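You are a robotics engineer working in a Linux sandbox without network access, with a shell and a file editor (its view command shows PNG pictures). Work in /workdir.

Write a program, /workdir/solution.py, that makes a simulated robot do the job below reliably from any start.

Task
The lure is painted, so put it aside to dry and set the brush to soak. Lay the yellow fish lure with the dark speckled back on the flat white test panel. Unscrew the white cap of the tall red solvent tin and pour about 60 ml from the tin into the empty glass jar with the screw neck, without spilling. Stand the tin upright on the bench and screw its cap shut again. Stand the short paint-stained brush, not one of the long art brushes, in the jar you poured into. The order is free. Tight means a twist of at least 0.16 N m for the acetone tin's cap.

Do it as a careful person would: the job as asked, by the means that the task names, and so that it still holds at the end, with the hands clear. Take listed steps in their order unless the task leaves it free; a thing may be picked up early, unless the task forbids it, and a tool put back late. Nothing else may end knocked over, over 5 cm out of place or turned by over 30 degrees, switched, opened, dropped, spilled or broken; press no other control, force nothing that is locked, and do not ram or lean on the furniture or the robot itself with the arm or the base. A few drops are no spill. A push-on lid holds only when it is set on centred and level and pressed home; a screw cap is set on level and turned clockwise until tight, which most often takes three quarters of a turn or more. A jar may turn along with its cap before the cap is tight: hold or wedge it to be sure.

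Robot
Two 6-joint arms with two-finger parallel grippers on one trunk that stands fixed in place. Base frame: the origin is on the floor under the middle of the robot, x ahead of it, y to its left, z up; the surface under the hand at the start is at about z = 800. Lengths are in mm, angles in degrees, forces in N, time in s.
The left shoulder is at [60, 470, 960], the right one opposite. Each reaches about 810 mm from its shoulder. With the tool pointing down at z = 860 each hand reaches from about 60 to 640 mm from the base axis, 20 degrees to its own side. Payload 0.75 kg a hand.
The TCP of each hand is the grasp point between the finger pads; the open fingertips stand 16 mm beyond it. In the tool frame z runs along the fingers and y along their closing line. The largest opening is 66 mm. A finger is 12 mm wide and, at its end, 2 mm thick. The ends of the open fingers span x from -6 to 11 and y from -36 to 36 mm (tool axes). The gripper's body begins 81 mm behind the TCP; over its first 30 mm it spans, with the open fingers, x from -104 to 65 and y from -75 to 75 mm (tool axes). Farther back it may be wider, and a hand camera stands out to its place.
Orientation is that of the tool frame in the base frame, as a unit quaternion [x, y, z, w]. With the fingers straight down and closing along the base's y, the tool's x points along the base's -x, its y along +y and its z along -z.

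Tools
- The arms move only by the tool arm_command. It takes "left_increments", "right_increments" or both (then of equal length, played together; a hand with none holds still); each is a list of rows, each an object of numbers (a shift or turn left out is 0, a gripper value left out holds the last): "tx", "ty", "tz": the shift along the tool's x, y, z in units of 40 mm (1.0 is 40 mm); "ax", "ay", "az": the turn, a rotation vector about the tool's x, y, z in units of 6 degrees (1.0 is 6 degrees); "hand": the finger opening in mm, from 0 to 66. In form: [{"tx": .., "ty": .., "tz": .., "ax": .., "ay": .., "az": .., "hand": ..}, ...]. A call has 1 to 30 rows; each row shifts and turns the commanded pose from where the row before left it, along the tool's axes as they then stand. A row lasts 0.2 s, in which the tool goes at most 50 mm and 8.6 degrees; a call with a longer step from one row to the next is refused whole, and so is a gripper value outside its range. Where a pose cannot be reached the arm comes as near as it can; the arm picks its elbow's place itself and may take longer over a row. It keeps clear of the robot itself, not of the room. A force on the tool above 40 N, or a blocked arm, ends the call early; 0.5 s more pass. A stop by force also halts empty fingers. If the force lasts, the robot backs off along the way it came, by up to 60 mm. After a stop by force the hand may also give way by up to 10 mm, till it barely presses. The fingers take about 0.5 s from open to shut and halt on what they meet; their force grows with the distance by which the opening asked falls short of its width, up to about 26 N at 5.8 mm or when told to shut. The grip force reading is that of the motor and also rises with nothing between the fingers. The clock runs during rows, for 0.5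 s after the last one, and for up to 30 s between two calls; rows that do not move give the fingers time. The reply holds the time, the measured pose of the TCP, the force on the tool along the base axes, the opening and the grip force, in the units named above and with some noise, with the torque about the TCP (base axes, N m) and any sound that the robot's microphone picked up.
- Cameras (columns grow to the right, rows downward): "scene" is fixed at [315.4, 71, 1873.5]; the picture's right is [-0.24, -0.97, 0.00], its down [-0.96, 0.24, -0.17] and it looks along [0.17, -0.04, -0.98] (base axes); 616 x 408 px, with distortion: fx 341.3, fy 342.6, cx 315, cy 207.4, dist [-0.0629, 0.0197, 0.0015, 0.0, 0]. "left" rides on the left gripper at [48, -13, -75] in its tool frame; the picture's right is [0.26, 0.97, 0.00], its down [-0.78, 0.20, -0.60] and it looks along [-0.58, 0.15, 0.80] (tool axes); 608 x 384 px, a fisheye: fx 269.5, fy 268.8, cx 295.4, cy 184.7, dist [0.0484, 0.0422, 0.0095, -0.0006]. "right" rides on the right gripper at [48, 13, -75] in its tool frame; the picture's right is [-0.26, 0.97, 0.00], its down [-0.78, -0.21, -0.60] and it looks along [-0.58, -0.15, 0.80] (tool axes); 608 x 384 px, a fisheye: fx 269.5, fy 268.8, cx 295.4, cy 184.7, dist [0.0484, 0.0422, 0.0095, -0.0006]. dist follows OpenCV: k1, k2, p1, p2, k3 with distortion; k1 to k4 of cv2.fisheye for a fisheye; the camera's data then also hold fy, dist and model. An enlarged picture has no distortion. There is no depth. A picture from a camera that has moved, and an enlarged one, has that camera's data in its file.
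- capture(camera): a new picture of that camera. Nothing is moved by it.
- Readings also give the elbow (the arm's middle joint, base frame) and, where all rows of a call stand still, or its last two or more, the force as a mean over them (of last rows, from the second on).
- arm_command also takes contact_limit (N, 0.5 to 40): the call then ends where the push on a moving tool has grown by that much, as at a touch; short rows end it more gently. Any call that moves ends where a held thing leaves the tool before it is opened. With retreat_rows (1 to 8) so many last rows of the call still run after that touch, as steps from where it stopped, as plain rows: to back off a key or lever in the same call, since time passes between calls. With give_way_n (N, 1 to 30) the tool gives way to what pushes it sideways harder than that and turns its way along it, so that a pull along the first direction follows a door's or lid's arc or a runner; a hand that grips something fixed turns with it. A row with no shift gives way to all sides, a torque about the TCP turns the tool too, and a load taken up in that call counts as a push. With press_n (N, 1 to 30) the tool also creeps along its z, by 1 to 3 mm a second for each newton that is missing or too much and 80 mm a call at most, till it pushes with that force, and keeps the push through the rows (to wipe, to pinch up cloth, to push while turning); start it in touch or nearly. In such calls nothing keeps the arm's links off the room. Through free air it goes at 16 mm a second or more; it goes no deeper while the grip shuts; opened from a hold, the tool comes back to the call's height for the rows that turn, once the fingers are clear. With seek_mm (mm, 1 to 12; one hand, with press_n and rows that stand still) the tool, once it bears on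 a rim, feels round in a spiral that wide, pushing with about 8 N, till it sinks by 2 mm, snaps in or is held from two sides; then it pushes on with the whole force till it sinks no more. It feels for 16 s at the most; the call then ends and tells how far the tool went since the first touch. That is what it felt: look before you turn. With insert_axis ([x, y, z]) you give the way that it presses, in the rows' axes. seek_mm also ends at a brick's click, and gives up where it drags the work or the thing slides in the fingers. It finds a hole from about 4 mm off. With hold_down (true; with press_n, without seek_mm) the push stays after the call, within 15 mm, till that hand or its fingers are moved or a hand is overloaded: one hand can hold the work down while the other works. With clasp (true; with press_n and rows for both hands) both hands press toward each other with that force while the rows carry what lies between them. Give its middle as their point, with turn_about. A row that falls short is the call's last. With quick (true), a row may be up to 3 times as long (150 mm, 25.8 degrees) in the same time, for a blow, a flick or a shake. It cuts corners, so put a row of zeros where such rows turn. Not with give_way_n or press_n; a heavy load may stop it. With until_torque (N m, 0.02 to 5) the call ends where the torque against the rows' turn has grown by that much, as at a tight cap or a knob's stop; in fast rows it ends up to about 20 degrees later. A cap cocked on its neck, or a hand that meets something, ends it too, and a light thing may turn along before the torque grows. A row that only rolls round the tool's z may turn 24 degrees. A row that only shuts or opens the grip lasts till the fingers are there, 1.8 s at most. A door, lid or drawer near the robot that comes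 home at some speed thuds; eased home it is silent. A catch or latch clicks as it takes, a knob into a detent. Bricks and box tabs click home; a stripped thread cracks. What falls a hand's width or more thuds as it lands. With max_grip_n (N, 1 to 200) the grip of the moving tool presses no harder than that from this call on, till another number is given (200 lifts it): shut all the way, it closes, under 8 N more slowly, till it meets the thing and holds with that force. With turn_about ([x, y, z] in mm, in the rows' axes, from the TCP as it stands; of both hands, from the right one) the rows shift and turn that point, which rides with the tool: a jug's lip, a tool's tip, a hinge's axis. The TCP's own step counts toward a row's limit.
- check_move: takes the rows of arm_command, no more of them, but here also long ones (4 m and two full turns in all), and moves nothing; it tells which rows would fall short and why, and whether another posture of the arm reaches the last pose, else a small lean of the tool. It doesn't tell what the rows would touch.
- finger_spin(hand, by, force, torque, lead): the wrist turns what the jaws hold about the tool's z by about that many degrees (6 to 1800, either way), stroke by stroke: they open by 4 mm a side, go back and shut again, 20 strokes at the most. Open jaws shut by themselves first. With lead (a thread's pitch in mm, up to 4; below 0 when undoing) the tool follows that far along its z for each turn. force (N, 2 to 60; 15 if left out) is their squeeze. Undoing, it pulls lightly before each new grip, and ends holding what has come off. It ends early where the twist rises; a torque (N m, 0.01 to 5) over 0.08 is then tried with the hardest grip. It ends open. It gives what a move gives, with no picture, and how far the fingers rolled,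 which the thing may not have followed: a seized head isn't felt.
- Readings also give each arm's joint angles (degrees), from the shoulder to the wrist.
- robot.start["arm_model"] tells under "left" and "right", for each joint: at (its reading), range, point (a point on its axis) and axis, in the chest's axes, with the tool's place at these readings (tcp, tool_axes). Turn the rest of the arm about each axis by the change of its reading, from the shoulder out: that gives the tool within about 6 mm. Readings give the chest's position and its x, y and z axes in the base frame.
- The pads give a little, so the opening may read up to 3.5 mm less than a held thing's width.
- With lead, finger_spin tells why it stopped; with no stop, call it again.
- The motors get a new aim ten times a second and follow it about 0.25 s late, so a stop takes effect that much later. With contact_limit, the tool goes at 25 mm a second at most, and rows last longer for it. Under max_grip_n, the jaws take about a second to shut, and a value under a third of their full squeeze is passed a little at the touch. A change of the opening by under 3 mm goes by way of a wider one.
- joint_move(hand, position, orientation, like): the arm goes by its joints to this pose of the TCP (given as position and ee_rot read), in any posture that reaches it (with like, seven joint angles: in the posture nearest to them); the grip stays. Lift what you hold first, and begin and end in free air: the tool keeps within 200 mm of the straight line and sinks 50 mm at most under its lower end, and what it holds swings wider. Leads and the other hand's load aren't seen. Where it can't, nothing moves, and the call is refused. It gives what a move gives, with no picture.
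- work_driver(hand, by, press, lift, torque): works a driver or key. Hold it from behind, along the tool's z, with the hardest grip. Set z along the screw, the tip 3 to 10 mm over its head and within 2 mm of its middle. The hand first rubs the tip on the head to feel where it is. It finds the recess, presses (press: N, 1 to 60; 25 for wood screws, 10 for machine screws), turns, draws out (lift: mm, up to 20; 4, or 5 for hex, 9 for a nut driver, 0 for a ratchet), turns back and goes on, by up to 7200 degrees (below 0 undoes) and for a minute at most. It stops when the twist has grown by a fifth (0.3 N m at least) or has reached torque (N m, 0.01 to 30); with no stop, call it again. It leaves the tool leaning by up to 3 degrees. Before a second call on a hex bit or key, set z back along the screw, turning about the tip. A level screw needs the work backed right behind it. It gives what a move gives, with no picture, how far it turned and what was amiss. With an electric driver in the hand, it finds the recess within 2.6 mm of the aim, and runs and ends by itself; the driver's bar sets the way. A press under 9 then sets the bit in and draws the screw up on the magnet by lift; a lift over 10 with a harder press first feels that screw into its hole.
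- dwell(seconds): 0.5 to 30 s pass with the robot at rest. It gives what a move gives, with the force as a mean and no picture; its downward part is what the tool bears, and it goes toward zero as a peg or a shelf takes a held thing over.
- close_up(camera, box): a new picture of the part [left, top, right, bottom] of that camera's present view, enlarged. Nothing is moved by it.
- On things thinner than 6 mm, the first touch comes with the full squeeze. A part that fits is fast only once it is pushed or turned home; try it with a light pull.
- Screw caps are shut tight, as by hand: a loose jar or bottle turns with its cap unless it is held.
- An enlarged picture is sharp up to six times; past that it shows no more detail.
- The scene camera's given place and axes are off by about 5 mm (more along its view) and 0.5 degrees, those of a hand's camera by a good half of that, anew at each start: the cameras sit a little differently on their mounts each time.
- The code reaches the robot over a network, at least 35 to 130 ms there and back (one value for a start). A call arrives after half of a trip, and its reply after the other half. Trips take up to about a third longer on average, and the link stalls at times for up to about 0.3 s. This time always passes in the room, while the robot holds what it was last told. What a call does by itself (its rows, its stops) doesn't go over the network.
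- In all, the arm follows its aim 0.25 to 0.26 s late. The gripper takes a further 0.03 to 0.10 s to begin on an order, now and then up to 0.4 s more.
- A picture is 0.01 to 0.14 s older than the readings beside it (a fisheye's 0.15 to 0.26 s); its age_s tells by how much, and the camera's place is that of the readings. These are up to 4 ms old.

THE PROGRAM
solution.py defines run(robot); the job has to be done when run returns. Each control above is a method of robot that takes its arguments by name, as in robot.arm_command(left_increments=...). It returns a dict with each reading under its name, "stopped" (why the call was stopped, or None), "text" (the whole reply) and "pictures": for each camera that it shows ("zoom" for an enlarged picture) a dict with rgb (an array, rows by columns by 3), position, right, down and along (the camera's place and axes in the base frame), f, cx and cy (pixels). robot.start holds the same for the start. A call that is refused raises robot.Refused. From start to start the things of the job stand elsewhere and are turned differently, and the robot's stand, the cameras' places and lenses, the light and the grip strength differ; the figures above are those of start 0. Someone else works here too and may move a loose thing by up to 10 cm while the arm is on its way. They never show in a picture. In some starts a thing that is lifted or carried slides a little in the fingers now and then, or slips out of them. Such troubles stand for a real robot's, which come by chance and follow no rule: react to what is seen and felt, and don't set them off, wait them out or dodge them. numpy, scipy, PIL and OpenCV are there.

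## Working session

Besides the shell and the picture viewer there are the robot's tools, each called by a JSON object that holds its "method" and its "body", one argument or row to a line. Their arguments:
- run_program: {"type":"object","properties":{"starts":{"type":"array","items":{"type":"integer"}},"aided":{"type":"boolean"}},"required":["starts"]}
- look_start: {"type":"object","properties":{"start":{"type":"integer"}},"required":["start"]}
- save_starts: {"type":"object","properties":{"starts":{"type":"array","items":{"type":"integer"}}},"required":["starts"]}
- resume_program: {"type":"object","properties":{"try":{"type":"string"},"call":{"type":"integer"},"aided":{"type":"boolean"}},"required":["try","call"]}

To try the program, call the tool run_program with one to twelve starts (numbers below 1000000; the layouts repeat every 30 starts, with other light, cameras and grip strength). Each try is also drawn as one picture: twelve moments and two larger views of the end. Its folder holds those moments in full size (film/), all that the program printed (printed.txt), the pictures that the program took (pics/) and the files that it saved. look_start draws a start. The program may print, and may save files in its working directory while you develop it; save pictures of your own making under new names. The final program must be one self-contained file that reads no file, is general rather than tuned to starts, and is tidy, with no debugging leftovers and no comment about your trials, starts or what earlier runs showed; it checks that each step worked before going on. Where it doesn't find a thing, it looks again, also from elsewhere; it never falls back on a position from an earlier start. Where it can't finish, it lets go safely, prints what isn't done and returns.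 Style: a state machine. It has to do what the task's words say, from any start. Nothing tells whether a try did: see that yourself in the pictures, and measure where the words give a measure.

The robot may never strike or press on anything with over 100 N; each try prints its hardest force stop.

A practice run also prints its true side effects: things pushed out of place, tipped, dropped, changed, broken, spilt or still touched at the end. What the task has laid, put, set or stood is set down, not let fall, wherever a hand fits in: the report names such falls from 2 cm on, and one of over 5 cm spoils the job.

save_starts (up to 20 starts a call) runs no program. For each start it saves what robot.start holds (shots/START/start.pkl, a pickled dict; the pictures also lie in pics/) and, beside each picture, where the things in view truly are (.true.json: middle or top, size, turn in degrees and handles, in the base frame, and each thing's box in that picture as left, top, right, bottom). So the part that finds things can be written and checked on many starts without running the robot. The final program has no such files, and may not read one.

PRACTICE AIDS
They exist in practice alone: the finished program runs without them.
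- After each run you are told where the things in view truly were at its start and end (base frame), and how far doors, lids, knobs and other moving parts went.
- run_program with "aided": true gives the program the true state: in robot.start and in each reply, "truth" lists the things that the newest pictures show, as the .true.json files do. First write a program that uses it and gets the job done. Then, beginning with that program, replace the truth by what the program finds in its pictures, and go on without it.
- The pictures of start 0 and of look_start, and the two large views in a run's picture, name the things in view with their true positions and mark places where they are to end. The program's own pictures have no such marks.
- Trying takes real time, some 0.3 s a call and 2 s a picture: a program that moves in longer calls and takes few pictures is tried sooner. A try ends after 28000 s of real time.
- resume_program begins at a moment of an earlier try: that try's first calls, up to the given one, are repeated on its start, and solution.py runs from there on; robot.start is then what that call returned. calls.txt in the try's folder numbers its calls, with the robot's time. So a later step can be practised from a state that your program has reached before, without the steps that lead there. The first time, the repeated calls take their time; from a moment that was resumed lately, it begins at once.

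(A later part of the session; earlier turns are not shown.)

View /workdir/view/m.png

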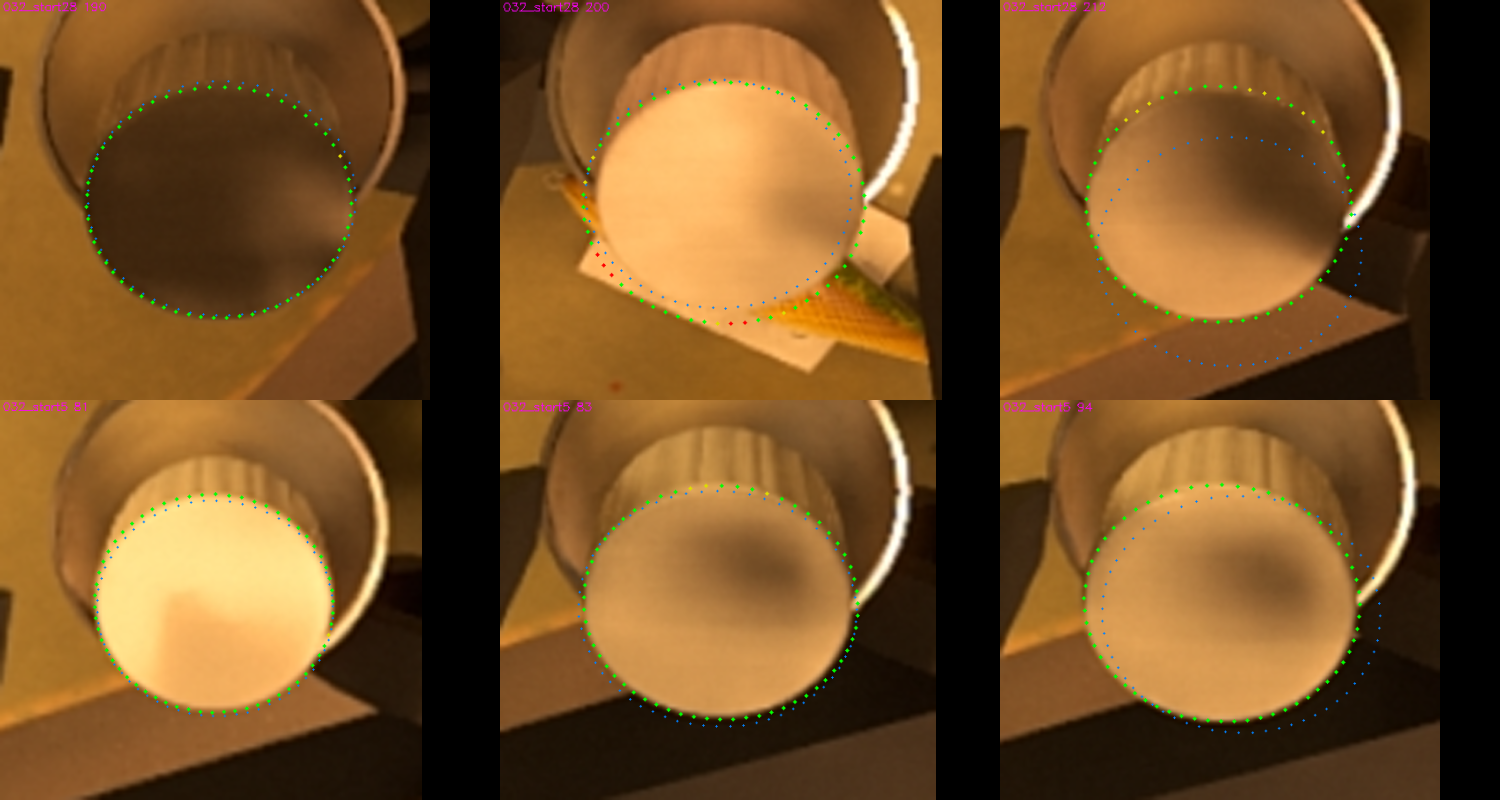

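```bash
cd /workdir && wc -l src/*.py && cat src/00_geometry.py src/10_rig.py
```

```text
  248 src/00_geometry.py
  184 src/10_rig.py
  181 src/15_vision.py
   50 src/16_gauge.py
  257 src/20_arm.py
  152 src/30_space.py
  716 src/40_job.py
 1788 total
"""Put the lure on the test panel, pour solvent into the jar, shut the tin and soak the brush.

Lengths are in mm and angles in degrees; poses are 4 x 4 matrices in the base frame.
"""
from collections import Counter, namedtuple
from contextlib import suppress

import cv2
import numpy as np
from scipy.optimize import least_squares
from scipy.spatial.transform import Rotation

BENCH = 800.0
UP = np.array([0.0, 0.0, 1.0])


class Trouble(Exception):
    """A step did not work out."""


# ---------------------------------------------------------------- geometry

def rot(vector):
    return cv2.Rodrigues(np.radians(np.asarray(vector, float)))[0]


def rotvec(matrix):
    return np.degrees(Rotation.from_matrix(matrix[:3, :3]).as_rotvec())


def pose(position=(0, 0, 0), axes=None):
    T = np.eye(4)
    T[:3, 3] = position
    if axes is not None:
        T[:3, :3] = axes[:3, :3]
    return T


def twist(six):
    return pose(six[:3], rot(six[3:]))


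def untwist(T):
    return np.r_[T[:3, 3], rotvec(T)]


def inverse(T):
    return pose(-T[:3, :3].T @ T[:3, 3], T[:3, :3].T)


def apply(T, points):
    return np.asarray(points, float) @ T[:3, :3].T + T[:3, 3]


def shifted(T, by):
    return pose(T[:3, 3] + by, T)


def between(A, B, share):
    turn = rot(rotvec(A[:3, :3].T @ B[:3, :3]) * share)
    return pose(A[:3, 3] + (B[:3, 3] - A[:3, 3]) * share, A[:3, :3] @ turn)


def norm(v):
    return np.linalg.norm(v, axis=-1)


def unit(v):
    v = np.asarray(v, float)
    return v / (norm(v)[..., None] + 1e-12)


def gap(A, B):
    """Distance and angle between two poses."""
    six = untwist(inverse(A) @ B)
    return norm(six[:3]), norm(six[3:])


def angle(a, b):
    return np.degrees(np.arccos(np.clip(unit(a) @ unit(b), -1, 1)))


def swing(a, b):
    """The least rotation that takes direction a to direction b."""
    return rot(unit(np.cross(a, b)) * angle(a, b))


def heading(yaw):
    yaw = np.radians(yaw)
    return np.stack([np.cos(yaw), np.sin(yaw), np.zeros_like(yaw)], -1)


def bearing(v):
    return np.degrees(np.arctan2(v[1], v[0]))


def at_height(point, z):
    return np.array([point[0], point[1], z], float)


def flat(point, yaw, z=BENCH):
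    return pose(at_height(point, z), rot([0, 0, yaw]))


LEVEL = np.array([[0.0, 0, 1], [0, 1, 0], [-1, 0, 0]])


def aim(yaw, pitch, roll=0.0):
    """Tool axes with the fingers heading to yaw and pitched down; unrolled, the camera is below."""
    return rot([0, 0, yaw]) @ rot([0, pitch, 0]) @ rot([roll, 0, 0]) @ LEVEL


def jacobian(function, x, step=0.01):
    base = function(x)
    return np.stack([(function(x + step * e) - base) / step for e in np.eye(len(x))], -1)


class View:
    """A picture with its lens and the pose T of its camera."""

    def __init__(self, picture):
        axes = np.column_stack([picture["right"], picture["down"], picture["along"]])
        self.rgb = picture["rgb"]
        self.given = pose(picture["position"], Rotation.from_matrix(axes).as_matrix())
        self.T = self.given
        self.f = np.array([picture["f"], picture.get("fy", picture["f"])])
        self.c = np.array([picture["cx"], picture["cy"]])
        self.k = np.array(picture.get("dist", np.zeros(5)), float)
        self.fisheye = picture.get("model") == "fisheye"

    @property
    def eye(self):
        return self.T[:3, 3]

    def project(self, points):
        d, k = apply(inverse(self.T), points), self.k
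        if self.fisheye:
            r = np.hypot(d[..., 0], d[..., 1]) + 1e-9
            t = np.minimum(np.arctan2(r, d[..., 2]), 1.6)
            u = t * t
            xy = d[..., :2] * (t * (1 + u * (k[0] + u * (k[1] + u * (k[2] + u * k[3])))) / r)[..., None]
        else:
            depth = np.maximum(d[..., 2], 1.0)
            x, y = d[..., 0] / depth, d[..., 1] / depth
            u = x * x + y * y
            g = 1 + u * (k[0] + u * (k[1] + u * k[4]))
            xy = np.stack([x * g + 2 * k[2] * x * y + k[3] * (u + 2 * x * x),
                           y * g + 2 * k[3] * x * y + k[2] * (u + 2 * y * y)], -1)
        return xy * self.f + self.c

    def holds(self, pixels):
        """Which of the pixels lie in the picture."""
        inside = ((pixels > 1) & (pixels < np.array(self.rgb.shape[1::-1]) - 2)).all(-1)
        return inside & (norm((pixels - self.c) / self.f) < 1.2) if self.fisheye else inside

    def sample(self, points, image=None):
        """The colours at a 2-D array of points, and which of the points are in view."""
        pixels = self.project(points).astype(np.float32)
        image = self.rgb if image is None else image
        colours = cv2.remap(np.asarray(image, np.float32), pixels, None, cv2.INTER_LINEAR,
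                            borderMode=cv2.BORDER_REPLICATE)
        return colours, self.holds(pixels)

    def slide(self, points, z):
        """Moves points along their lines of sight to the height z."""
        d = np.asarray(points, float) - self.eye
        return self.eye + d * ((z - self.eye[2]) / d[..., 2])[..., None]


def grid(xs, ys, z):
    x, y = np.meshgrid(xs, ys, indexing="ij")
    return np.stack([x, y, np.full(x.shape, float(z))], -1)


def blur(image, sigma, weight=None):
    if weight is None:
        return cv2.GaussianBlur(image, (0, 0), sigma)
    weight = weight.astype(np.float32)
    total = blur(weight, sigma) + 1e-4
    if image.ndim == 3:
        weight, total = weight[..., None], total[..., None]
    return blur(image * weight, sigma) / total


def disc(radius):
    return cv2.getStructuringElement(cv2.MORPH_ELLIPSE, (2 * radius + 1, 2 * radius + 1))


def shrink(mask, radius):
    return cv2.erode(mask.astype(np.uint8), disc(radius), borderValue=0) > 0


def grow(mask, radius):
    return cv2.dilate(mask.astype(np.uint8), disc(radius)) > 0


def vertex(before, peak, after):
    """Offset of the top of the parabola through three equally spaced values."""
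    return np.clip(0.5 * (before - after) / np.minimum(before - 2 * peak + after, -1e-9), -1, 1)


class Chain:
    """Kinematics of one arm: waist, shoulder, elbow and a roll-pitch-roll wrist."""

    def __init__(self, model, chest):
        points = np.array(model["point"]) + chest
        self.shoulder, elbow, wrist = points[1], points[3], points[5]
        self.upper, self.fore = norm(elbow - self.shoulder), norm(wrist - elbow)
        self.hand = norm(np.array(model["tcp"]) + chest - wrist)
        self.crook = 11.23
        self.sign = np.sign(model["axis"][0][2])
        self.limits = np.delete(np.array(model["range"]), 2, 0)

    def frames(self, q):
        """Elbow, wrist and tool pose."""
        R = rot([0, 0, self.sign * q[0]])
        elbow = self.shoulder + R @ rot([0, q[1] + self.crook, 0])[:, 2] * self.upper
        R = R @ rot([0, q[1] + q[2] - 90, 0])
        wrist = elbow + R[:, 0] * self.fore
        R = R @ rot([self.sign * q[3], 0, 0]) @ rot([0, q[4], 0]) @ rot([self.sign * q[5], 0, 0]) @ LEVEL
        return elbow, wrist, pose(wrist + R[:, 2] * self.hand, R)

    def forward(self, q):
        return self.frames(q)[2]

    def solve(self, T, near=None):
        """The joint angles for a tool pose, with the wrist nearest to near; None if too far off."""
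        w = T[:3, 3] - T[:3, 2] * self.hand - self.shoulder
        a, b, d = self.upper, self.fore, norm(w)
        if not 100 < d < a + b - 1:
            return None
        rise = np.degrees(np.arcsin(w[2] / d))
        lean = 90 - rise - np.degrees(np.arccos((a * a + d * d - b * b) / (2 * a * d))) - self.crook
        dip = np.degrees(np.arccos((b * b + d * d - a * a) / (2 * b * d))) - rise
        M = (rot([0, 0, bearing(w)]) @ rot([0, dip, 0])).T @ T[:3, :3] @ LEVEL.T
        options = []
        for s in (1, -1):
            wrist = np.degrees([self.sign * np.arctan2(s * M[1, 0], -s * M[2, 0]),
                                s * np.arccos(np.clip(M[0, 0], -1, 1)),
                                self.sign * np.arctan2(s * M[0, 1], s * M[0, 2])])
            options.append(np.r_[self.sign * bearing(w), lean, dip + 90 - lean, wrist])
        return min(options, key=lambda q: abs(q[3]) if near is None else abs(q - near).sum())

    def easy(self, q):
        """Whether a posture keeps off the joints' ends and off the stretched elbow."""
        if q is None:
            return False
        return bool((q > self.limits[:, 0] + 3).all() and (q < self.limits[:, 1] - 3).all() and 48 < q[2] < 158)
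# ---------------------------------------------------------------- self-calibration

def texture(colours, seen):
    """Fine detail of a picture, free of its brightness and colour cast."""
    level = np.log(colours + 12)
    detail = (blur(level, 1.1, seen) - blur(level, 3.2, seen)) * seen[..., None]
    return detail / np.sqrt(1 + (detail ** 2).sum(-1, keepdims=True) / 0.12 ** 2)


def robot_mask(rgb):
    """The broad dark parts of a hand camera's picture: fingers, arms and the floor."""
    red = blur(rgb[..., 0], 1.5)
    dark = (red < 0.45 * np.percentile(red, 80)).astype(np.uint8)
    return grow(cv2.morphologyEx(dark, cv2.MORPH_OPEN, np.ones((13, 13))), 4)


class BenchMap:
    """The bench top as the scene camera sees it, for matching the hand cameras' pictures."""

    STEP, PATCH = 1.25, 8

    def __init__(self, views):
        self.given = views[0].given
        self.cells = grid(np.arange(200, 900, self.STEP), np.arange(-620, 620, self.STEP), BENCH)
        self.detail = np.zeros(self.cells.shape, np.float32)
        for view in views:
            colours, seen = view.sample(self.cells)
            inner = shrink(seen, 2)
            self.detail[inner] = texture(colours, seen)[inner]

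    def world(self, cells, error):
        """Where cells of the map truly lie, given the error of the scene camera's pose."""
        T = self.given @ twist(error)
        d = (cells - self.given[:3, 3]) @ (self.given[:3, :3] @ T[:3, :3].T)
        return T[:3, 3] + d * ((BENCH - T[2, 3]) / d[..., 2])[..., None]

    def matches(self, view, error, doubt, choices):
        """Pairs of a ray of the view and a cell that looks alike, within doubt degrees of it."""
        h, height = self.PATCH, view.eye[2] - BENCH
        coarse = self.world(self.cells[::8, ::8], error)
        sharp = norm(coarse - view.eye) ** 2 < 6 * height * view.f[0]
        rows, columns = np.nonzero(sharp & view.holds(view.project(coarse)))
        if len(rows) < 20:
            return np.zeros((0, 3)), np.zeros((0, 3))
        top, left = 8 * rows.min(), 8 * columns.min()
        points = self.world(self.cells[top:8 * rows.max() + 8, left:8 * columns.max() + 8], error)
        layers, seen = view.sample(points, np.dstack([view.rgb, robot_mask(view.rgb)]))
        spread = norm(points - view.eye) ** 2 / height
        seen &= (layers[..., 3] < 0.1) & (spread < 6 * view.f[0])
        detail = texture(layers[..., :3], seen)
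        corner = sum(cv2.cornerMinEigenVal(detail[..., c].copy(), 7) for c in range(3)) * shrink(seen, 5)
        corner *= shrink(np.ones_like(seen), h + 1)
        spots = np.argwhere((corner == cv2.dilate(corner, np.ones((13, 13)))) & (corner > 0))
        rays, cells, used = [], [], {}
        for i, j in spots[np.argsort(-corner[spots[:, 0], spots[:, 1]])]:
            block = (i // 50, j // 50)
            used[block] = used.get(block, 0) + 1
            if used[block] > 4:
                continue
            reach = int(min(90, 6 + np.radians(doubt) * spread[i, j]) / self.STEP) + h
            a, b = max(0, top + i - reach), max(0, left + j - reach)
            S = cv2.matchTemplate(self.detail[a:top + i + reach + 1, b:left + j + reach + 1],
                                  detail[i - h:i + h + 1, j - h:j + h + 1], cv2.TM_CCORR_NORMED)
            peaks = np.argwhere(((S == cv2.dilate(S, np.ones((5, 5)))) & (S > 0.6))[1:-1, 1:-1]) + 1
            for y, x in peaks[np.argsort(-S[peaks[:, 0], peaks[:, 1]])[:choices]]:
                fine = [vertex(*S[y - 1:y + 2, x]), vertex(*S[y, x - 1:x + 2]), 0]
                rays.append(unit(apply(inverse(view.T), points[i, j])))
                cells.append(self.cells[a + h + y, b + h + x] + self.STEP * np.array(fine))
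        return np.reshape(rays, (-1, 3)), np.reshape(cells, (-1, 3))


def likely_turns(rays, targets, count):
    """The small rotations that bring most rays onto their targets."""
    a, b = np.random.default_rng(0).integers(len(rays), size=(2, 20000))
    span = norm(rays[a] - rays[b])
    good = np.nonzero((span > 0.25) & (abs(span - norm(targets[a] - targets[b])) < 0.05 * span))[0][:3000]

    def frames(v):
        x, y = unit(v[a[good]] + v[b[good]]), unit(v[a[good]] - v[b[good]])
        return np.stack([x, y, np.cross(x, y)], -1)

    turns = frames(targets) @ frames(rays).transpose(0, 2, 1)
    turns = turns[np.trace(turns, axis1=1, axis2=2) > 1 + 2 * np.cos(np.radians(12))]
    cosines = turns.reshape(-1, 9) @ (targets[:, :, None] * rays[:, None, :]).reshape(-1, 9).T
    votes = np.exp((cosines - 1) / np.radians(0.8) ** 2).sum(1)
    return turns[np.argsort(-votes)[:count]]


class Rig:
    """A Kalman filter for what the readings get wrong.

    It holds the error of the scene camera's pose and, for each arm, the joints' zero errors, their
    present play and the error of the camera's mount. It learns from the marks on the bench that both
    the scene camera and a hand camera see.
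    """

    SCENE = [5, 5, 8, 0.5, 0.5, 0.5]
    ZERO = [0.8, 0.6, 0.8, 3, 3, 3]
    PLAY = [0.15, 0.12, 0.15, 0.25, 0.2, 0.25]
    MOUNT = [2.5, 2.5, 4, 0.25, 0.25, 0.25]
    FIRST = {"left": 6, "right": 24}

    def __init__(self, chains):
        self.chains = chains
        self.x = np.zeros(42)
        self.P = np.diag(np.array(self.SCENE + 2 * (self.ZERO + self.PLAY + self.MOUNT)) ** 2)
        self.map = None

    def offsets(self, side, x=None):
        x = (self.x if x is None else x)[self.FIRST[side]:]
        return x[:6] + x[6:12]

    def tool(self, side, q, read, x=None):
        """The true pose of something on the hand, from its pose by the readings."""
        chain = self.chains[side]
        return chain.forward(q + self.offsets(side, x)) @ inverse(chain.forward(q)) @ read

    def camera(self, side, q, view, x=None):
        x = self.x if x is None else x
        if side == "scene":
            return view.given @ twist(x[:6])
        return self.tool(side, q, view.given, x) @ twist(x[self.FIRST[side] + 12:][:6])

    def moved(self, side, turned):
        """The play of a joint is forgotten as it turns."""
        play = self.FIRST[side] + 6 + np.arange(6)
        keep = np.ones(42)
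        keep[play] = np.exp(-abs(turned) / 40 - abs(turned).max() / 200)
        self.x, self.P = self.x * keep, self.P * np.outer(keep, keep)
        self.P[play, play] += (1 - keep[play] ** 2) * np.square(self.PLAY)

    def _fit(self, side, q, view, rays, cells, x, scales, weights=None):
        """Robust Gauss-Newton steps from x; gives the state, its information and the rays' misses."""
        prior = np.linalg.inv(self.P)
        part = np.r_[0:6, self.FIRST[side] + np.arange(18)]

        def predicted(values):
            full = x.copy()
            full[part] = values
            return unit(apply(inverse(self.camera(side, q, view, full)), self.map.world(cells, full[:6])))

        J = np.zeros((len(rays), 3, 42))
        J[..., part] = jacobian(predicted, x[part])
        for scale in scales:
            miss = rays - predicted(x[part])
            if weights is None:
                weights = 1 / (1 + (np.degrees(norm(miss)) / scale) ** 2) ** 2
            weighted = (J * weights[:, None, None]).reshape(-1, 42) / np.radians(scale) ** 2
            information = prior + weighted.T @ J.reshape(-1, 42)
            x = x + np.linalg.solve(information, weighted.T @ miss.ravel() + prior @ (self.x - x))
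            weights = None
        return x, information, np.degrees(norm(rays - predicted(x[part])))

    def doubt(self, side, q, view):
        """Standard error of the direction in which a hand camera looks."""
        back = inverse(self.camera(side, q, view))
        J = jacobian(lambda x: rotvec(back @ self.camera(side, q, view, x)), self.x)
        return np.sqrt(np.trace(J @ self.P @ J.T))

    def learn(self, side, q, view):
        """Takes in a hand camera's picture; gives the number of marks matched, 0 if too few."""
        x, doubt = self.x, self.doubt(side, q, view)
        view.T = self.camera(side, q, view)
        if doubt > 1.0:
            rays, cells = self.map.matches(view, x[:6], min(8.0, 1 + 2.5 * doubt), 3)
            if len(rays) < 20:
                return 0
            targets = unit(apply(inverse(view.T), self.map.world(cells, x[:6])))
            fits = [self._fit(side, q, view, rays, cells, x, [1.2, 1.0, 0.8, 0.6, 0.5, 0.4, 0.3],
                              1.0 * (norm(rays @ turn.T - targets) < np.radians(1.0)))
                    for turn in likely_turns(rays, targets, 8)]
            if not fits:
                return 0
            x = max(fits, key=lambda fit: (fit[2] < 0.3).sum())[0]
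            view.T = self.camera(side, q, view, x)
        rays, cells = self.map.matches(view, x[:6], 1.0, 1)
        count = 0
        if len(rays) >= 12:
            x = self._fit(side, q, view, rays, cells, x, [1.5, 1.0, 0.7, 0.5, 0.4])[0]
            x, information, miss = self._fit(side, q, view, rays, cells, x, [0.3, 0.3, 0.3])
            if (miss < 0.3).sum() >= max(25 if doubt > 1.0 else 10, 0.45 * len(rays)):
                self.x, self.P, count = x, np.linalg.inv(information), int((miss < 0.3).sum())
        view.T = self.camera(side, q, view)
        return count
```

```bash
cd /workdir && cat src/20_arm.py src/30_space.py
```

```text
# ---------------------------------------------------------------- arms and cameras

class Link:
    """The robot, with its newest readings."""

    def __init__(self, robot):
        self.robot, self.readings, self.arms = robot, robot.start, []

    def call(self, name, **arguments):
        try:
            reply = getattr(self.robot, name)(**arguments)
        except self.robot.Refused as refusal:
            raise Trouble(f"{name} was refused: {refusal}") from refusal
        if "t" in reply:
            self.readings = reply
        if reply.get("stopped"):
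            for arm in self.arms:
                arm.resync()
        return reply


class Arm:
    """One arm, commanded in true poses: it allows for zero errors, sag and friction."""

    def __init__(self, link, rig, side):
        self.link, self.rig, self.side, self.chain = link, rig, side, rig.chains[side]
        self.drift = np.zeros(6)    # the way each joint last moved, -1 to 1
        self.bias = np.zeros(6)     # lag that the friction model leaves unexplained
        self.held = None            # the name of the thing in the hand
        self.hold = pose()          # its pose in the tool frame
        self.firm = 0.0             # the least opening at which it can still be there
        self.resync()
        link.arms.append(self)

    def reading(self, name):
        return self.link.readings[f"{self.side}_{name}"]

    @property
    def width(self):
        return self.reading("grip_width")

    @property
    def q(self):
        return np.delete(np.array(self.reading("joint angles"), float), 2)

    @property
    def read(self):
        return pose(self.reading("position"), Rotation.from_quat(self.reading("ee_rot")).as_matrix())

    @property
    def T(self):
        """The true pose of the tool."""
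        return self.rig.tool(self.side, self.q, self.read)

    @property
    def load(self):
        """The pose of the thing in the hand."""
        return self.T @ self.hold

    def holding(self):
        return bool(self.held) and self.width > self.firm

    def check_hold(self):
        if not self.holding():
            raise Trouble(f"the {self.side} hand has lost its load")

    def forward(self, q):
        return self.chain.forward(q + self.rig.offsets(self.side))

    def facing(self, point):
        return bearing(point - self.chain.shoulder)

    def solve(self, T, near=None):
        """The joint readings at which the tool truly has this pose."""
        q = self.chain.solve(T, near)
        return None if q is None else q - self.rig.offsets(self.side)

    def order(self, q, drift):
        """The joint angles to ask for, so that joints that move this way come to rest at q."""
        elbow, wrist, T = self.chain.frames(q)
        out = unit(at_height(wrist - self.chain.shoulder, 0))
        r_elbow, r_wrist, r_tool = (np.array([elbow, wrist, T[:3, 3]]) - self.chain.shoulder) @ out
        load = 2.0 if self.held == "tin" else 0.0
        shoulder = 0.0035 * r_wrist + 0.002 * r_tool + 0.0006 * load * r_tool
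        forearm = 0.0003 * load * (r_tool - r_elbow)
        sag = np.array([0, 0.585 * shoulder - 0.14, 0.25 + forearm, 0, 0.0012 * (r_tool - r_wrist), 0])
        friction = np.array([0.22, 0.415 * shoulder + 0.02, 0.38, 0.25, 0.3, 0.28])
        return q - sag + friction * drift - self.bias

    def resync(self):
        """After a stop, the robot's commanded pose is near the measured one."""
        self.goal, self.command, self.anchored = self.q, self.read, False

    def jump(self, q):
        """Goes to a posture by the joints."""
        turned = q - self.q
        self.bias = np.zeros(6)
        self.drift = np.clip(self.drift + turned / 0.3, -1, 1)
        order = self.order(q, self.drift)
        T = self.chain.forward(order)
        reply = self.link.call("joint_move", hand=self.side, position=T[:3, 3].tolist(),
                               orientation=Rotation.from_matrix(T[:3, :3]).as_quat().tolist(),
                               like=np.insert(order, 2, 0).tolist())
        self.rig.moved(self.side, turned)
        if reply["stopped"]:
            raise Trouble(f"the {self.side} arm was {reply['stopped']}")
        self.goal, self.command, self.anchored = q, T, True

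    def rows(self, rows, **options):
        """Plays any number of rows; gives why they were stopped, or None."""
        for first in range(0, len(rows), 30):
            increments = {f"{self.side}_increments": rows[first:first + 30]}
            stopped = self.link.call("arm_command", **increments, **options)["stopped"]
            if stopped:
                return stopped
        if "press_n" in options:
            self.resync()
        return None

    def follow(self, postures, rest=0):
        """Passes through postures, one a row, and rests for some rows."""
        rows, begin = [], self.goal
        for index, q in enumerate(postures):
            drift = np.clip(self.drift + (q - self.goal) / 0.12, -1, 1)
            self.bias = self.bias * (drift * self.drift >= 0)
            orders = [self.order(q, drift)]
            if index == 0 and abs(drift - self.drift).max() > 1:
                orders.insert(0, self.order(self.goal, 0.85 * drift + 0.15 * self.drift))
            for order in orders:
                origin, target = self.command, self.chain.forward(order)
                distance, turn = gap(origin, target)
                count = int(max(distance / 48, turn / 8.4)) + 1
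                for i in range(count):
                    T = between(origin, target, (i + 1) / count)
                    step = untwist(inverse(self.command) @ T) / [40, 40, 40, 6, 6, 6]
                    rows.append(dict(zip(("tx", "ty", "tz", "ax", "ay", "az"), step.tolist())))
                    self.command = T
            self.goal, self.drift = q, drift
        rows += [{"tx": 0.0}] * rest
        self.rig.moved(self.side, self.goal - begin)
        stopped = self.rows(rows)
        if stopped:
            raise Trouble(f"the {self.side} arm was {stopped}")

    def roll(self, by, step, lead=0.0, **options):
        """Turns the tool about its z by step degrees a row, going lead mm along it for each turn."""
        count = int(abs(by) / step) + 1
        self.command = self.command @ twist([0, 0, lead * by / 360, 0, 0, by])
        self.goal = self.solve(self.forward(self.goal) @ twist([0, 0, lead * by / 360, 0, 0, 0]), self.goal)
        self.goal[5] += self.chain.sign * by
        return self.rows([{"az": by / count / 6, "tz": lead * by / 360 / count / 40}] * count, **options)

    def line(self, poses, step, turn, begin=None):
        """Postures along straight lines through poses; None if the arm can't follow them."""
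        q = self.goal if begin is None else begin
        A, postures = self.forward(q), []
        for B in poses:
            distance, turned = gap(A, B)
            count = int(max(distance / step, turned / turn)) + 1
            for i in range(count):
                last, q = q, self.solve(between(A, B, (i + 1) / count), q)
                if q is None or abs(q - last).max() > 45:
                    return None
                postures.append(q)
            A = B
        return postures

    def move(self, *poses, speed=100.0, spin=35.0, rest=0):
        """Goes through poses in straight lines, at speed mm/s and spin degrees/s at most."""
        postures = self.line(poses, 0.2 * speed, 0.2 * spin)
        if postures is None:
            raise Trouble(f"the {self.side} arm can't follow its line")
        self.follow(postures, rest)

    def nudge(self, T):
        """A short step to T that allows for the lag that the joints show now."""
        q = self.solve(T, self.goal)
        if q is None:
            raise Trouble(f"the {self.side} arm can't reach")
        way = np.sign(q - self.q) * (abs(q - self.q) > [0.1, 0.1, 0.1, 0.2, 0.2, 0.5])
        self.drift = np.where(way, way, self.drift)
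        self.bias = self.bias + self.order(self.q, self.drift) - self.chain.solve(self.command, self.q)
        self.bias = np.where(way * self.bias > 0.15, way * 0.15, np.clip(self.bias, -2, 2))
        self.goal = self.q
        self.follow(np.linspace(self.q, np.where(way, q, self.q), 3))

    def settle(self, T, within=2.0, tries=3):
        """Corrects by the readings till the tool rests at T."""
        for _ in range(tries):
            if gap(self.T, T)[0] > within:
                self.nudge(T)

    def sink(self, T, speed=70.0):
        """Comes down to T from above, correcting on the way."""
        self.move(shifted(T, 9 * UP), speed=speed)
        self.nudge(T)

    def touch(self, step, depth, lag=4.0):
        """Goes down in steps, by depth at most, till the tool stays behind by lag or meets a force."""
        begin, height, force = self.forward(self.goal), self.T[2, 3], self.reading("contact_force")[2]
        for down in np.arange(step, depth, step):
            try:
                self.move(shifted(begin, -down * UP))
            except Trouble:
                return
            behind = self.T[2, 3] - height + down
            if behind > lag or (behind > 0.7 and self.reading("contact_force")[2] > force + 10):
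                return

    def stir(self, point, radius):
        """Circles the tool round a point by the wrist alone, which leaves its push as it is."""
        steps = np.eye(6)[3:5]
        levers = [(self.forward(self.goal + step) - self.forward(self.goal))[:2, 3] for step in steps]
        ring = point - self.T[:3, 3] + radius * heading(np.arange(0, 400, 36))
        self.follow(self.goal + np.vstack([ring, ring.mean(0)])[:, :2] @ np.linalg.inv(levers) @ steps)

    def ease(self, lean=0.0):
        """Stops pushing and stays; ready to follow upward (lean 1) or downward (-1)."""
        rising = np.sign(self.solve(shifted(self.T, 5 * UP), self.q) - self.solve(self.T, self.q))
        self.goal, self.bias, self.drift = self.q, np.zeros(6), lean * rising * [0, 1, 1, 0, 0, 0]
        if not self.anchored:
            with suppress(Trouble):
                return self.jump(self.q)
        self.follow([self.goal])

    def grip(self, opening):
        """Sets the fingers; gives why they were stopped, or None."""
        return self.rows([{"hand": float(min(opening, 66))}, {"tx": 0.0}], max_grip_n=200)


class Eyes:
    """Takes pictures and gives them their true camera poses."""

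    def __init__(self, link, rig, arms):
        self.link, self.rig, self.arms = link, rig, arms
        self.latest = {name: View(picture) for name, picture in link.readings["pictures"].items()}

    def place(self, camera, view):
        view.T = self.rig.camera(camera, self.arms[camera].q if camera in self.arms else None, view)
        return view

    def look(self, camera, learn=True):
        view = self.place(camera, View(self.link.call("capture", camera=camera)["pictures"][camera]))
        view.marks = self.rig.learn(camera, self.arms[camera].q, view) if learn and camera in self.arms else 0
        self.latest[camera] = view
        return view

    def zoom(self, camera, points):
        """An enlarged picture of points, from where the camera last looked; None if out of view."""
        whole = self.place(camera, self.latest[camera])
        pixels = whole.project(np.reshape(points, (-1, 3)))
        size = np.array(whole.rgb.shape[1::-1])
        low, high = np.clip(pixels.min(0), 0, size), np.clip(pixels.max(0) + 1, 0, size)
        if (high - low).min() < 12:
            return None
        reply = self.link.call("close_up", camera=camera, box=np.r_[low, high].astype(int).tolist())
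        return self.place(camera, View(reply["pictures"]["zoom"]))
# ---------------------------------------------------------------- room to move

POSTS = {   # things on the bench as upright cylinders: x, y, radius, height
    "lure": [[-62, 0, 24, 25], [-25, 2, 25, 25], [10, 2, 24, 25], [45, 0, 18, 22], [72, 0, 16, 20]],
    "panel": [[x, y, 26, 4] for x in (-30, 30) for y in (-18, 18)],
    "brush": [[x, 0, 12, 7] for x in range(-48, 49, 24)],
    "tin": [[0, 0, 26, 148], [0, 0, 16, 175]],
    "jar": [[0, 0, 36, 82], [0, 0, 31, 100]],
    "cup": [[0, 0, 23, 42]],
}
BALLS = {   # things in a hand as balls: x, y, z, radius
    "lure": [[-76, -2, 10, 12], [-50, 0, 10, 17], [-15, 2, 10, 21], [20, 0, 10, 17], [50, 0, 10, 12], [78, 0, 10, 10]],
    "brush": [[x, 0, 3, 6] for x in range(-54, 55, 18)],
    "tin": [[0, 0, z, 28] for z in (16, 45, 75, 100, 128)] + [[0, 0, 160, 17]],
    "cap": [[0, 0, -10, 18]],
}
FINGER = np.array([[2, 2, 11, 5], [2, 4, -3, 8], [1, 8, -22, 12], [0, 12, -45, 18], [0, 12, -68, 24]])
GRIPPER = [[0, y, -100, 30] for y in (-52, -18, 18, 52)] + [[-86, 0, -118, 36], [0, 0, -145, 38]]
STAND = 188, 840    # the robot keeps its arms beyond this x or above this z


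def placed(T, balls):
    balls = np.array(balls, float)
    return np.column_stack([apply(T, balls[:, :3]), balls[:, 3]])


def apart(balls, others):
    return (norm(balls[:, None, :3] - others[:, :3]) - balls[:, 3:] - others[:, 3]).min()


def outside(side, over):
    """The distance from a block, given those beside and over it."""
    return np.where((side > 0) & (over > 0), np.hypot(side, over), np.maximum(side, over))


def cheapest(options, what):
    """Of pairs of a cost and a choice, the best choice."""
    cost, choice = min(options, key=lambda option: option[0], default=(np.inf, None))
    if cost == np.inf:
        raise Trouble(f"there is no way to {what}")
    return choice


class Space:
    """Knows where things stand, and finds ways past them."""

    def __init__(self, arms):
        self.arms, self.things = arms, {}

    def clearance(self, balls, ignore=()):
        least = np.inf
        for name, T in self.things.items():
            if name not in ignore:
                posts = np.array(POSTS[name.split()[0]], float)
                side = norm(balls[:, None, :2] - posts[:, :2] @ T[:2, :2].T - T[:2, 3]) - posts[:, 2]
                least = min(least, (outside(side, balls[:, 2:3] - BENCH - posts[:, 3]) - balls[:, 3:]).min())
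        return least

    @staticmethod
    def body(arm, q, opening=None, load=None):
        """Balls round the hand and forearm, and balls round the fingers and their load."""
        elbow, wrist, T = arm.chain.frames(q + arm.rig.offsets(arm.side))
        forearm = np.column_stack([np.linspace(wrist, elbow, 6), np.full(6, 42)])
        hand = placed(T, GRIPPER + [[50, 13 * arm.chain.sign, -85, 21]])
        finger = FINGER + [0, (arm.width if opening is None else opening) / 2, 0, 0]
        ends = [placed(T, finger), placed(T, finger * [1, -1, 1, 1])]
        name, hold = load or (arm.held, arm.hold)
        if name:
            ends.append(placed(T @ hold, BALLS[name]))
        return np.vstack([hand, forearm]), np.vstack(ends)

    def room(self, arm, q, ignore=(), opening=None, load=None):
        """The least distance to the things and to the robot's stand, and that of the hand's body to the bench."""
        hand, ends = self.body(arm, q, opening, load)
        read = np.vstack(self.body(arm, q - arm.rig.offsets(arm.side), opening, (None, None)))
        return min(self.clearance(hand), self.clearance(ends, ignore), (hand[:, 2] - hand[:, 3]).min() - BENCH,
                   (outside(read[:, 0] - STAND[0], read[:, 2] - STAND[1]) - read[:, 3]).min())

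    def strain(self, arm, poses, **hand):
        """How awkward or tight these poses are; infinite if one of them can't be taken."""
        q, worst = None, 0.0
        for T in poses:
            last, q = q, arm.solve(T, q)
            if not arm.chain.easy(q) or (last is not None and abs(q - last).max() > 120):
                return np.inf
            room = self.room(arm, q, **hand)
            if room < 5:
                return np.inf
            lacks = np.maximum([25 - room, 25 - abs(q[4]), 0.7 * (65 - q[2]), q[2] - 148, 0.2 * (abs(q[5]) - 150)], 0)
            worst = max(worst, (lacks ** 2).sum() / 10)
        return worst

    def margins(self, arm, postures):
        """The room along a way, with the bench and the other arm."""
        other = next(a for a in self.arms.values() if a is not arm)
        obstacle = np.vstack(self.body(other, other.q))
        rooms = []
        for q in postures:
            balls = np.vstack(self.body(arm, q))
            rooms.append(min(self.clearance(balls), apart(balls, obstacle), (balls[:, 2] - balls[:, 3]).min() - BENCH))
        return np.array(rooms)

    def rise(self, arm):
        """Goes straight up as far as it takes to get the hand and its load clear."""
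        options = []
        for lift in range(0, 141, 20):
            T = shifted(arm.T, lift * UP)
            q = arm.solve(T, arm.q)
            if q is not None:
                options.append((lift / 100 - min(15, self.margins(arm, [q])[0]), T))
        T = cheapest(options, "get clear")
        if gap(T, arm.T)[0] > 1:
            arm.move(T, speed=70)

    def go(self, arm, q):
        """Takes the arm to a posture by its joints, over what is in the way."""
        def way(first, second):
            stops = [arm.goal, arm.goal - [0, first, 0, 0, 0, 0], q - [0, second, 0, 0, 0, 0], q]
            postures = []
            for a, b in zip(stops, stops[1:]):
                fine = [arm.forward(c) for c in np.linspace(a, b, 9)]
                distance, turn = 8 * np.max([gap(A, B) for A, B in zip(fine, fine[1:])], 0)
                count = np.ceil(max(distance / (30 if arm.held else 44), turn / 8, abs(b - a).max() / 12))
                postures += list(np.linspace(a, b, int(count) + 1)[1:])
            return postures or [q]

        if q is None:
            raise Trouble(f"the {arm.side} arm can't reach")
        self.rise(arm)
        needed = min(30, self.margins(arm, [arm.goal, q]).min() - 3)
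        for lifts in [(0, 0), (8, 0), (0, 8), (8, 8), (18, 8), (8, 18), (18, 18), (30, 18), (18, 30), (40, 40)]:
            postures = way(*lifts)
            if self.margins(arm, postures).min() >= needed:
                arm.bias = np.zeros(6)
                arm.follow(postures, rest=1)
                if not arm.anchored or abs(arm.q - q).max() > 6 or gap(arm.T, arm.forward(q))[0] > 5:
                    arm.jump(q)
                    arm.follow([], rest=1)
                return
        raise Trouble(f"the {arm.side} arm finds no way")

    def carry(self, arm, T, low):
        """Takes the load to the tool pose T without tipping it, at the tool height low or above."""
        for lift in (0, 45, 105):
            poses = [pose(at_height(end[:3, 3], max(low + lift, end[2, 3])), end) for end in (arm.T, T)]
            postures = arm.line(poses + [T], 20, 6)
            if postures and min(self.room(arm, q) for q in postures) >= min(12, self.room(arm, arm.q) - 3,
                                                                            self.room(arm, postures[-1]) - 3):
                arm.bias = np.zeros(6)
                arm.follow(postures, rest=1)
                return
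        raise Trouble(f"the {arm.side} arm finds no way for its load")
```

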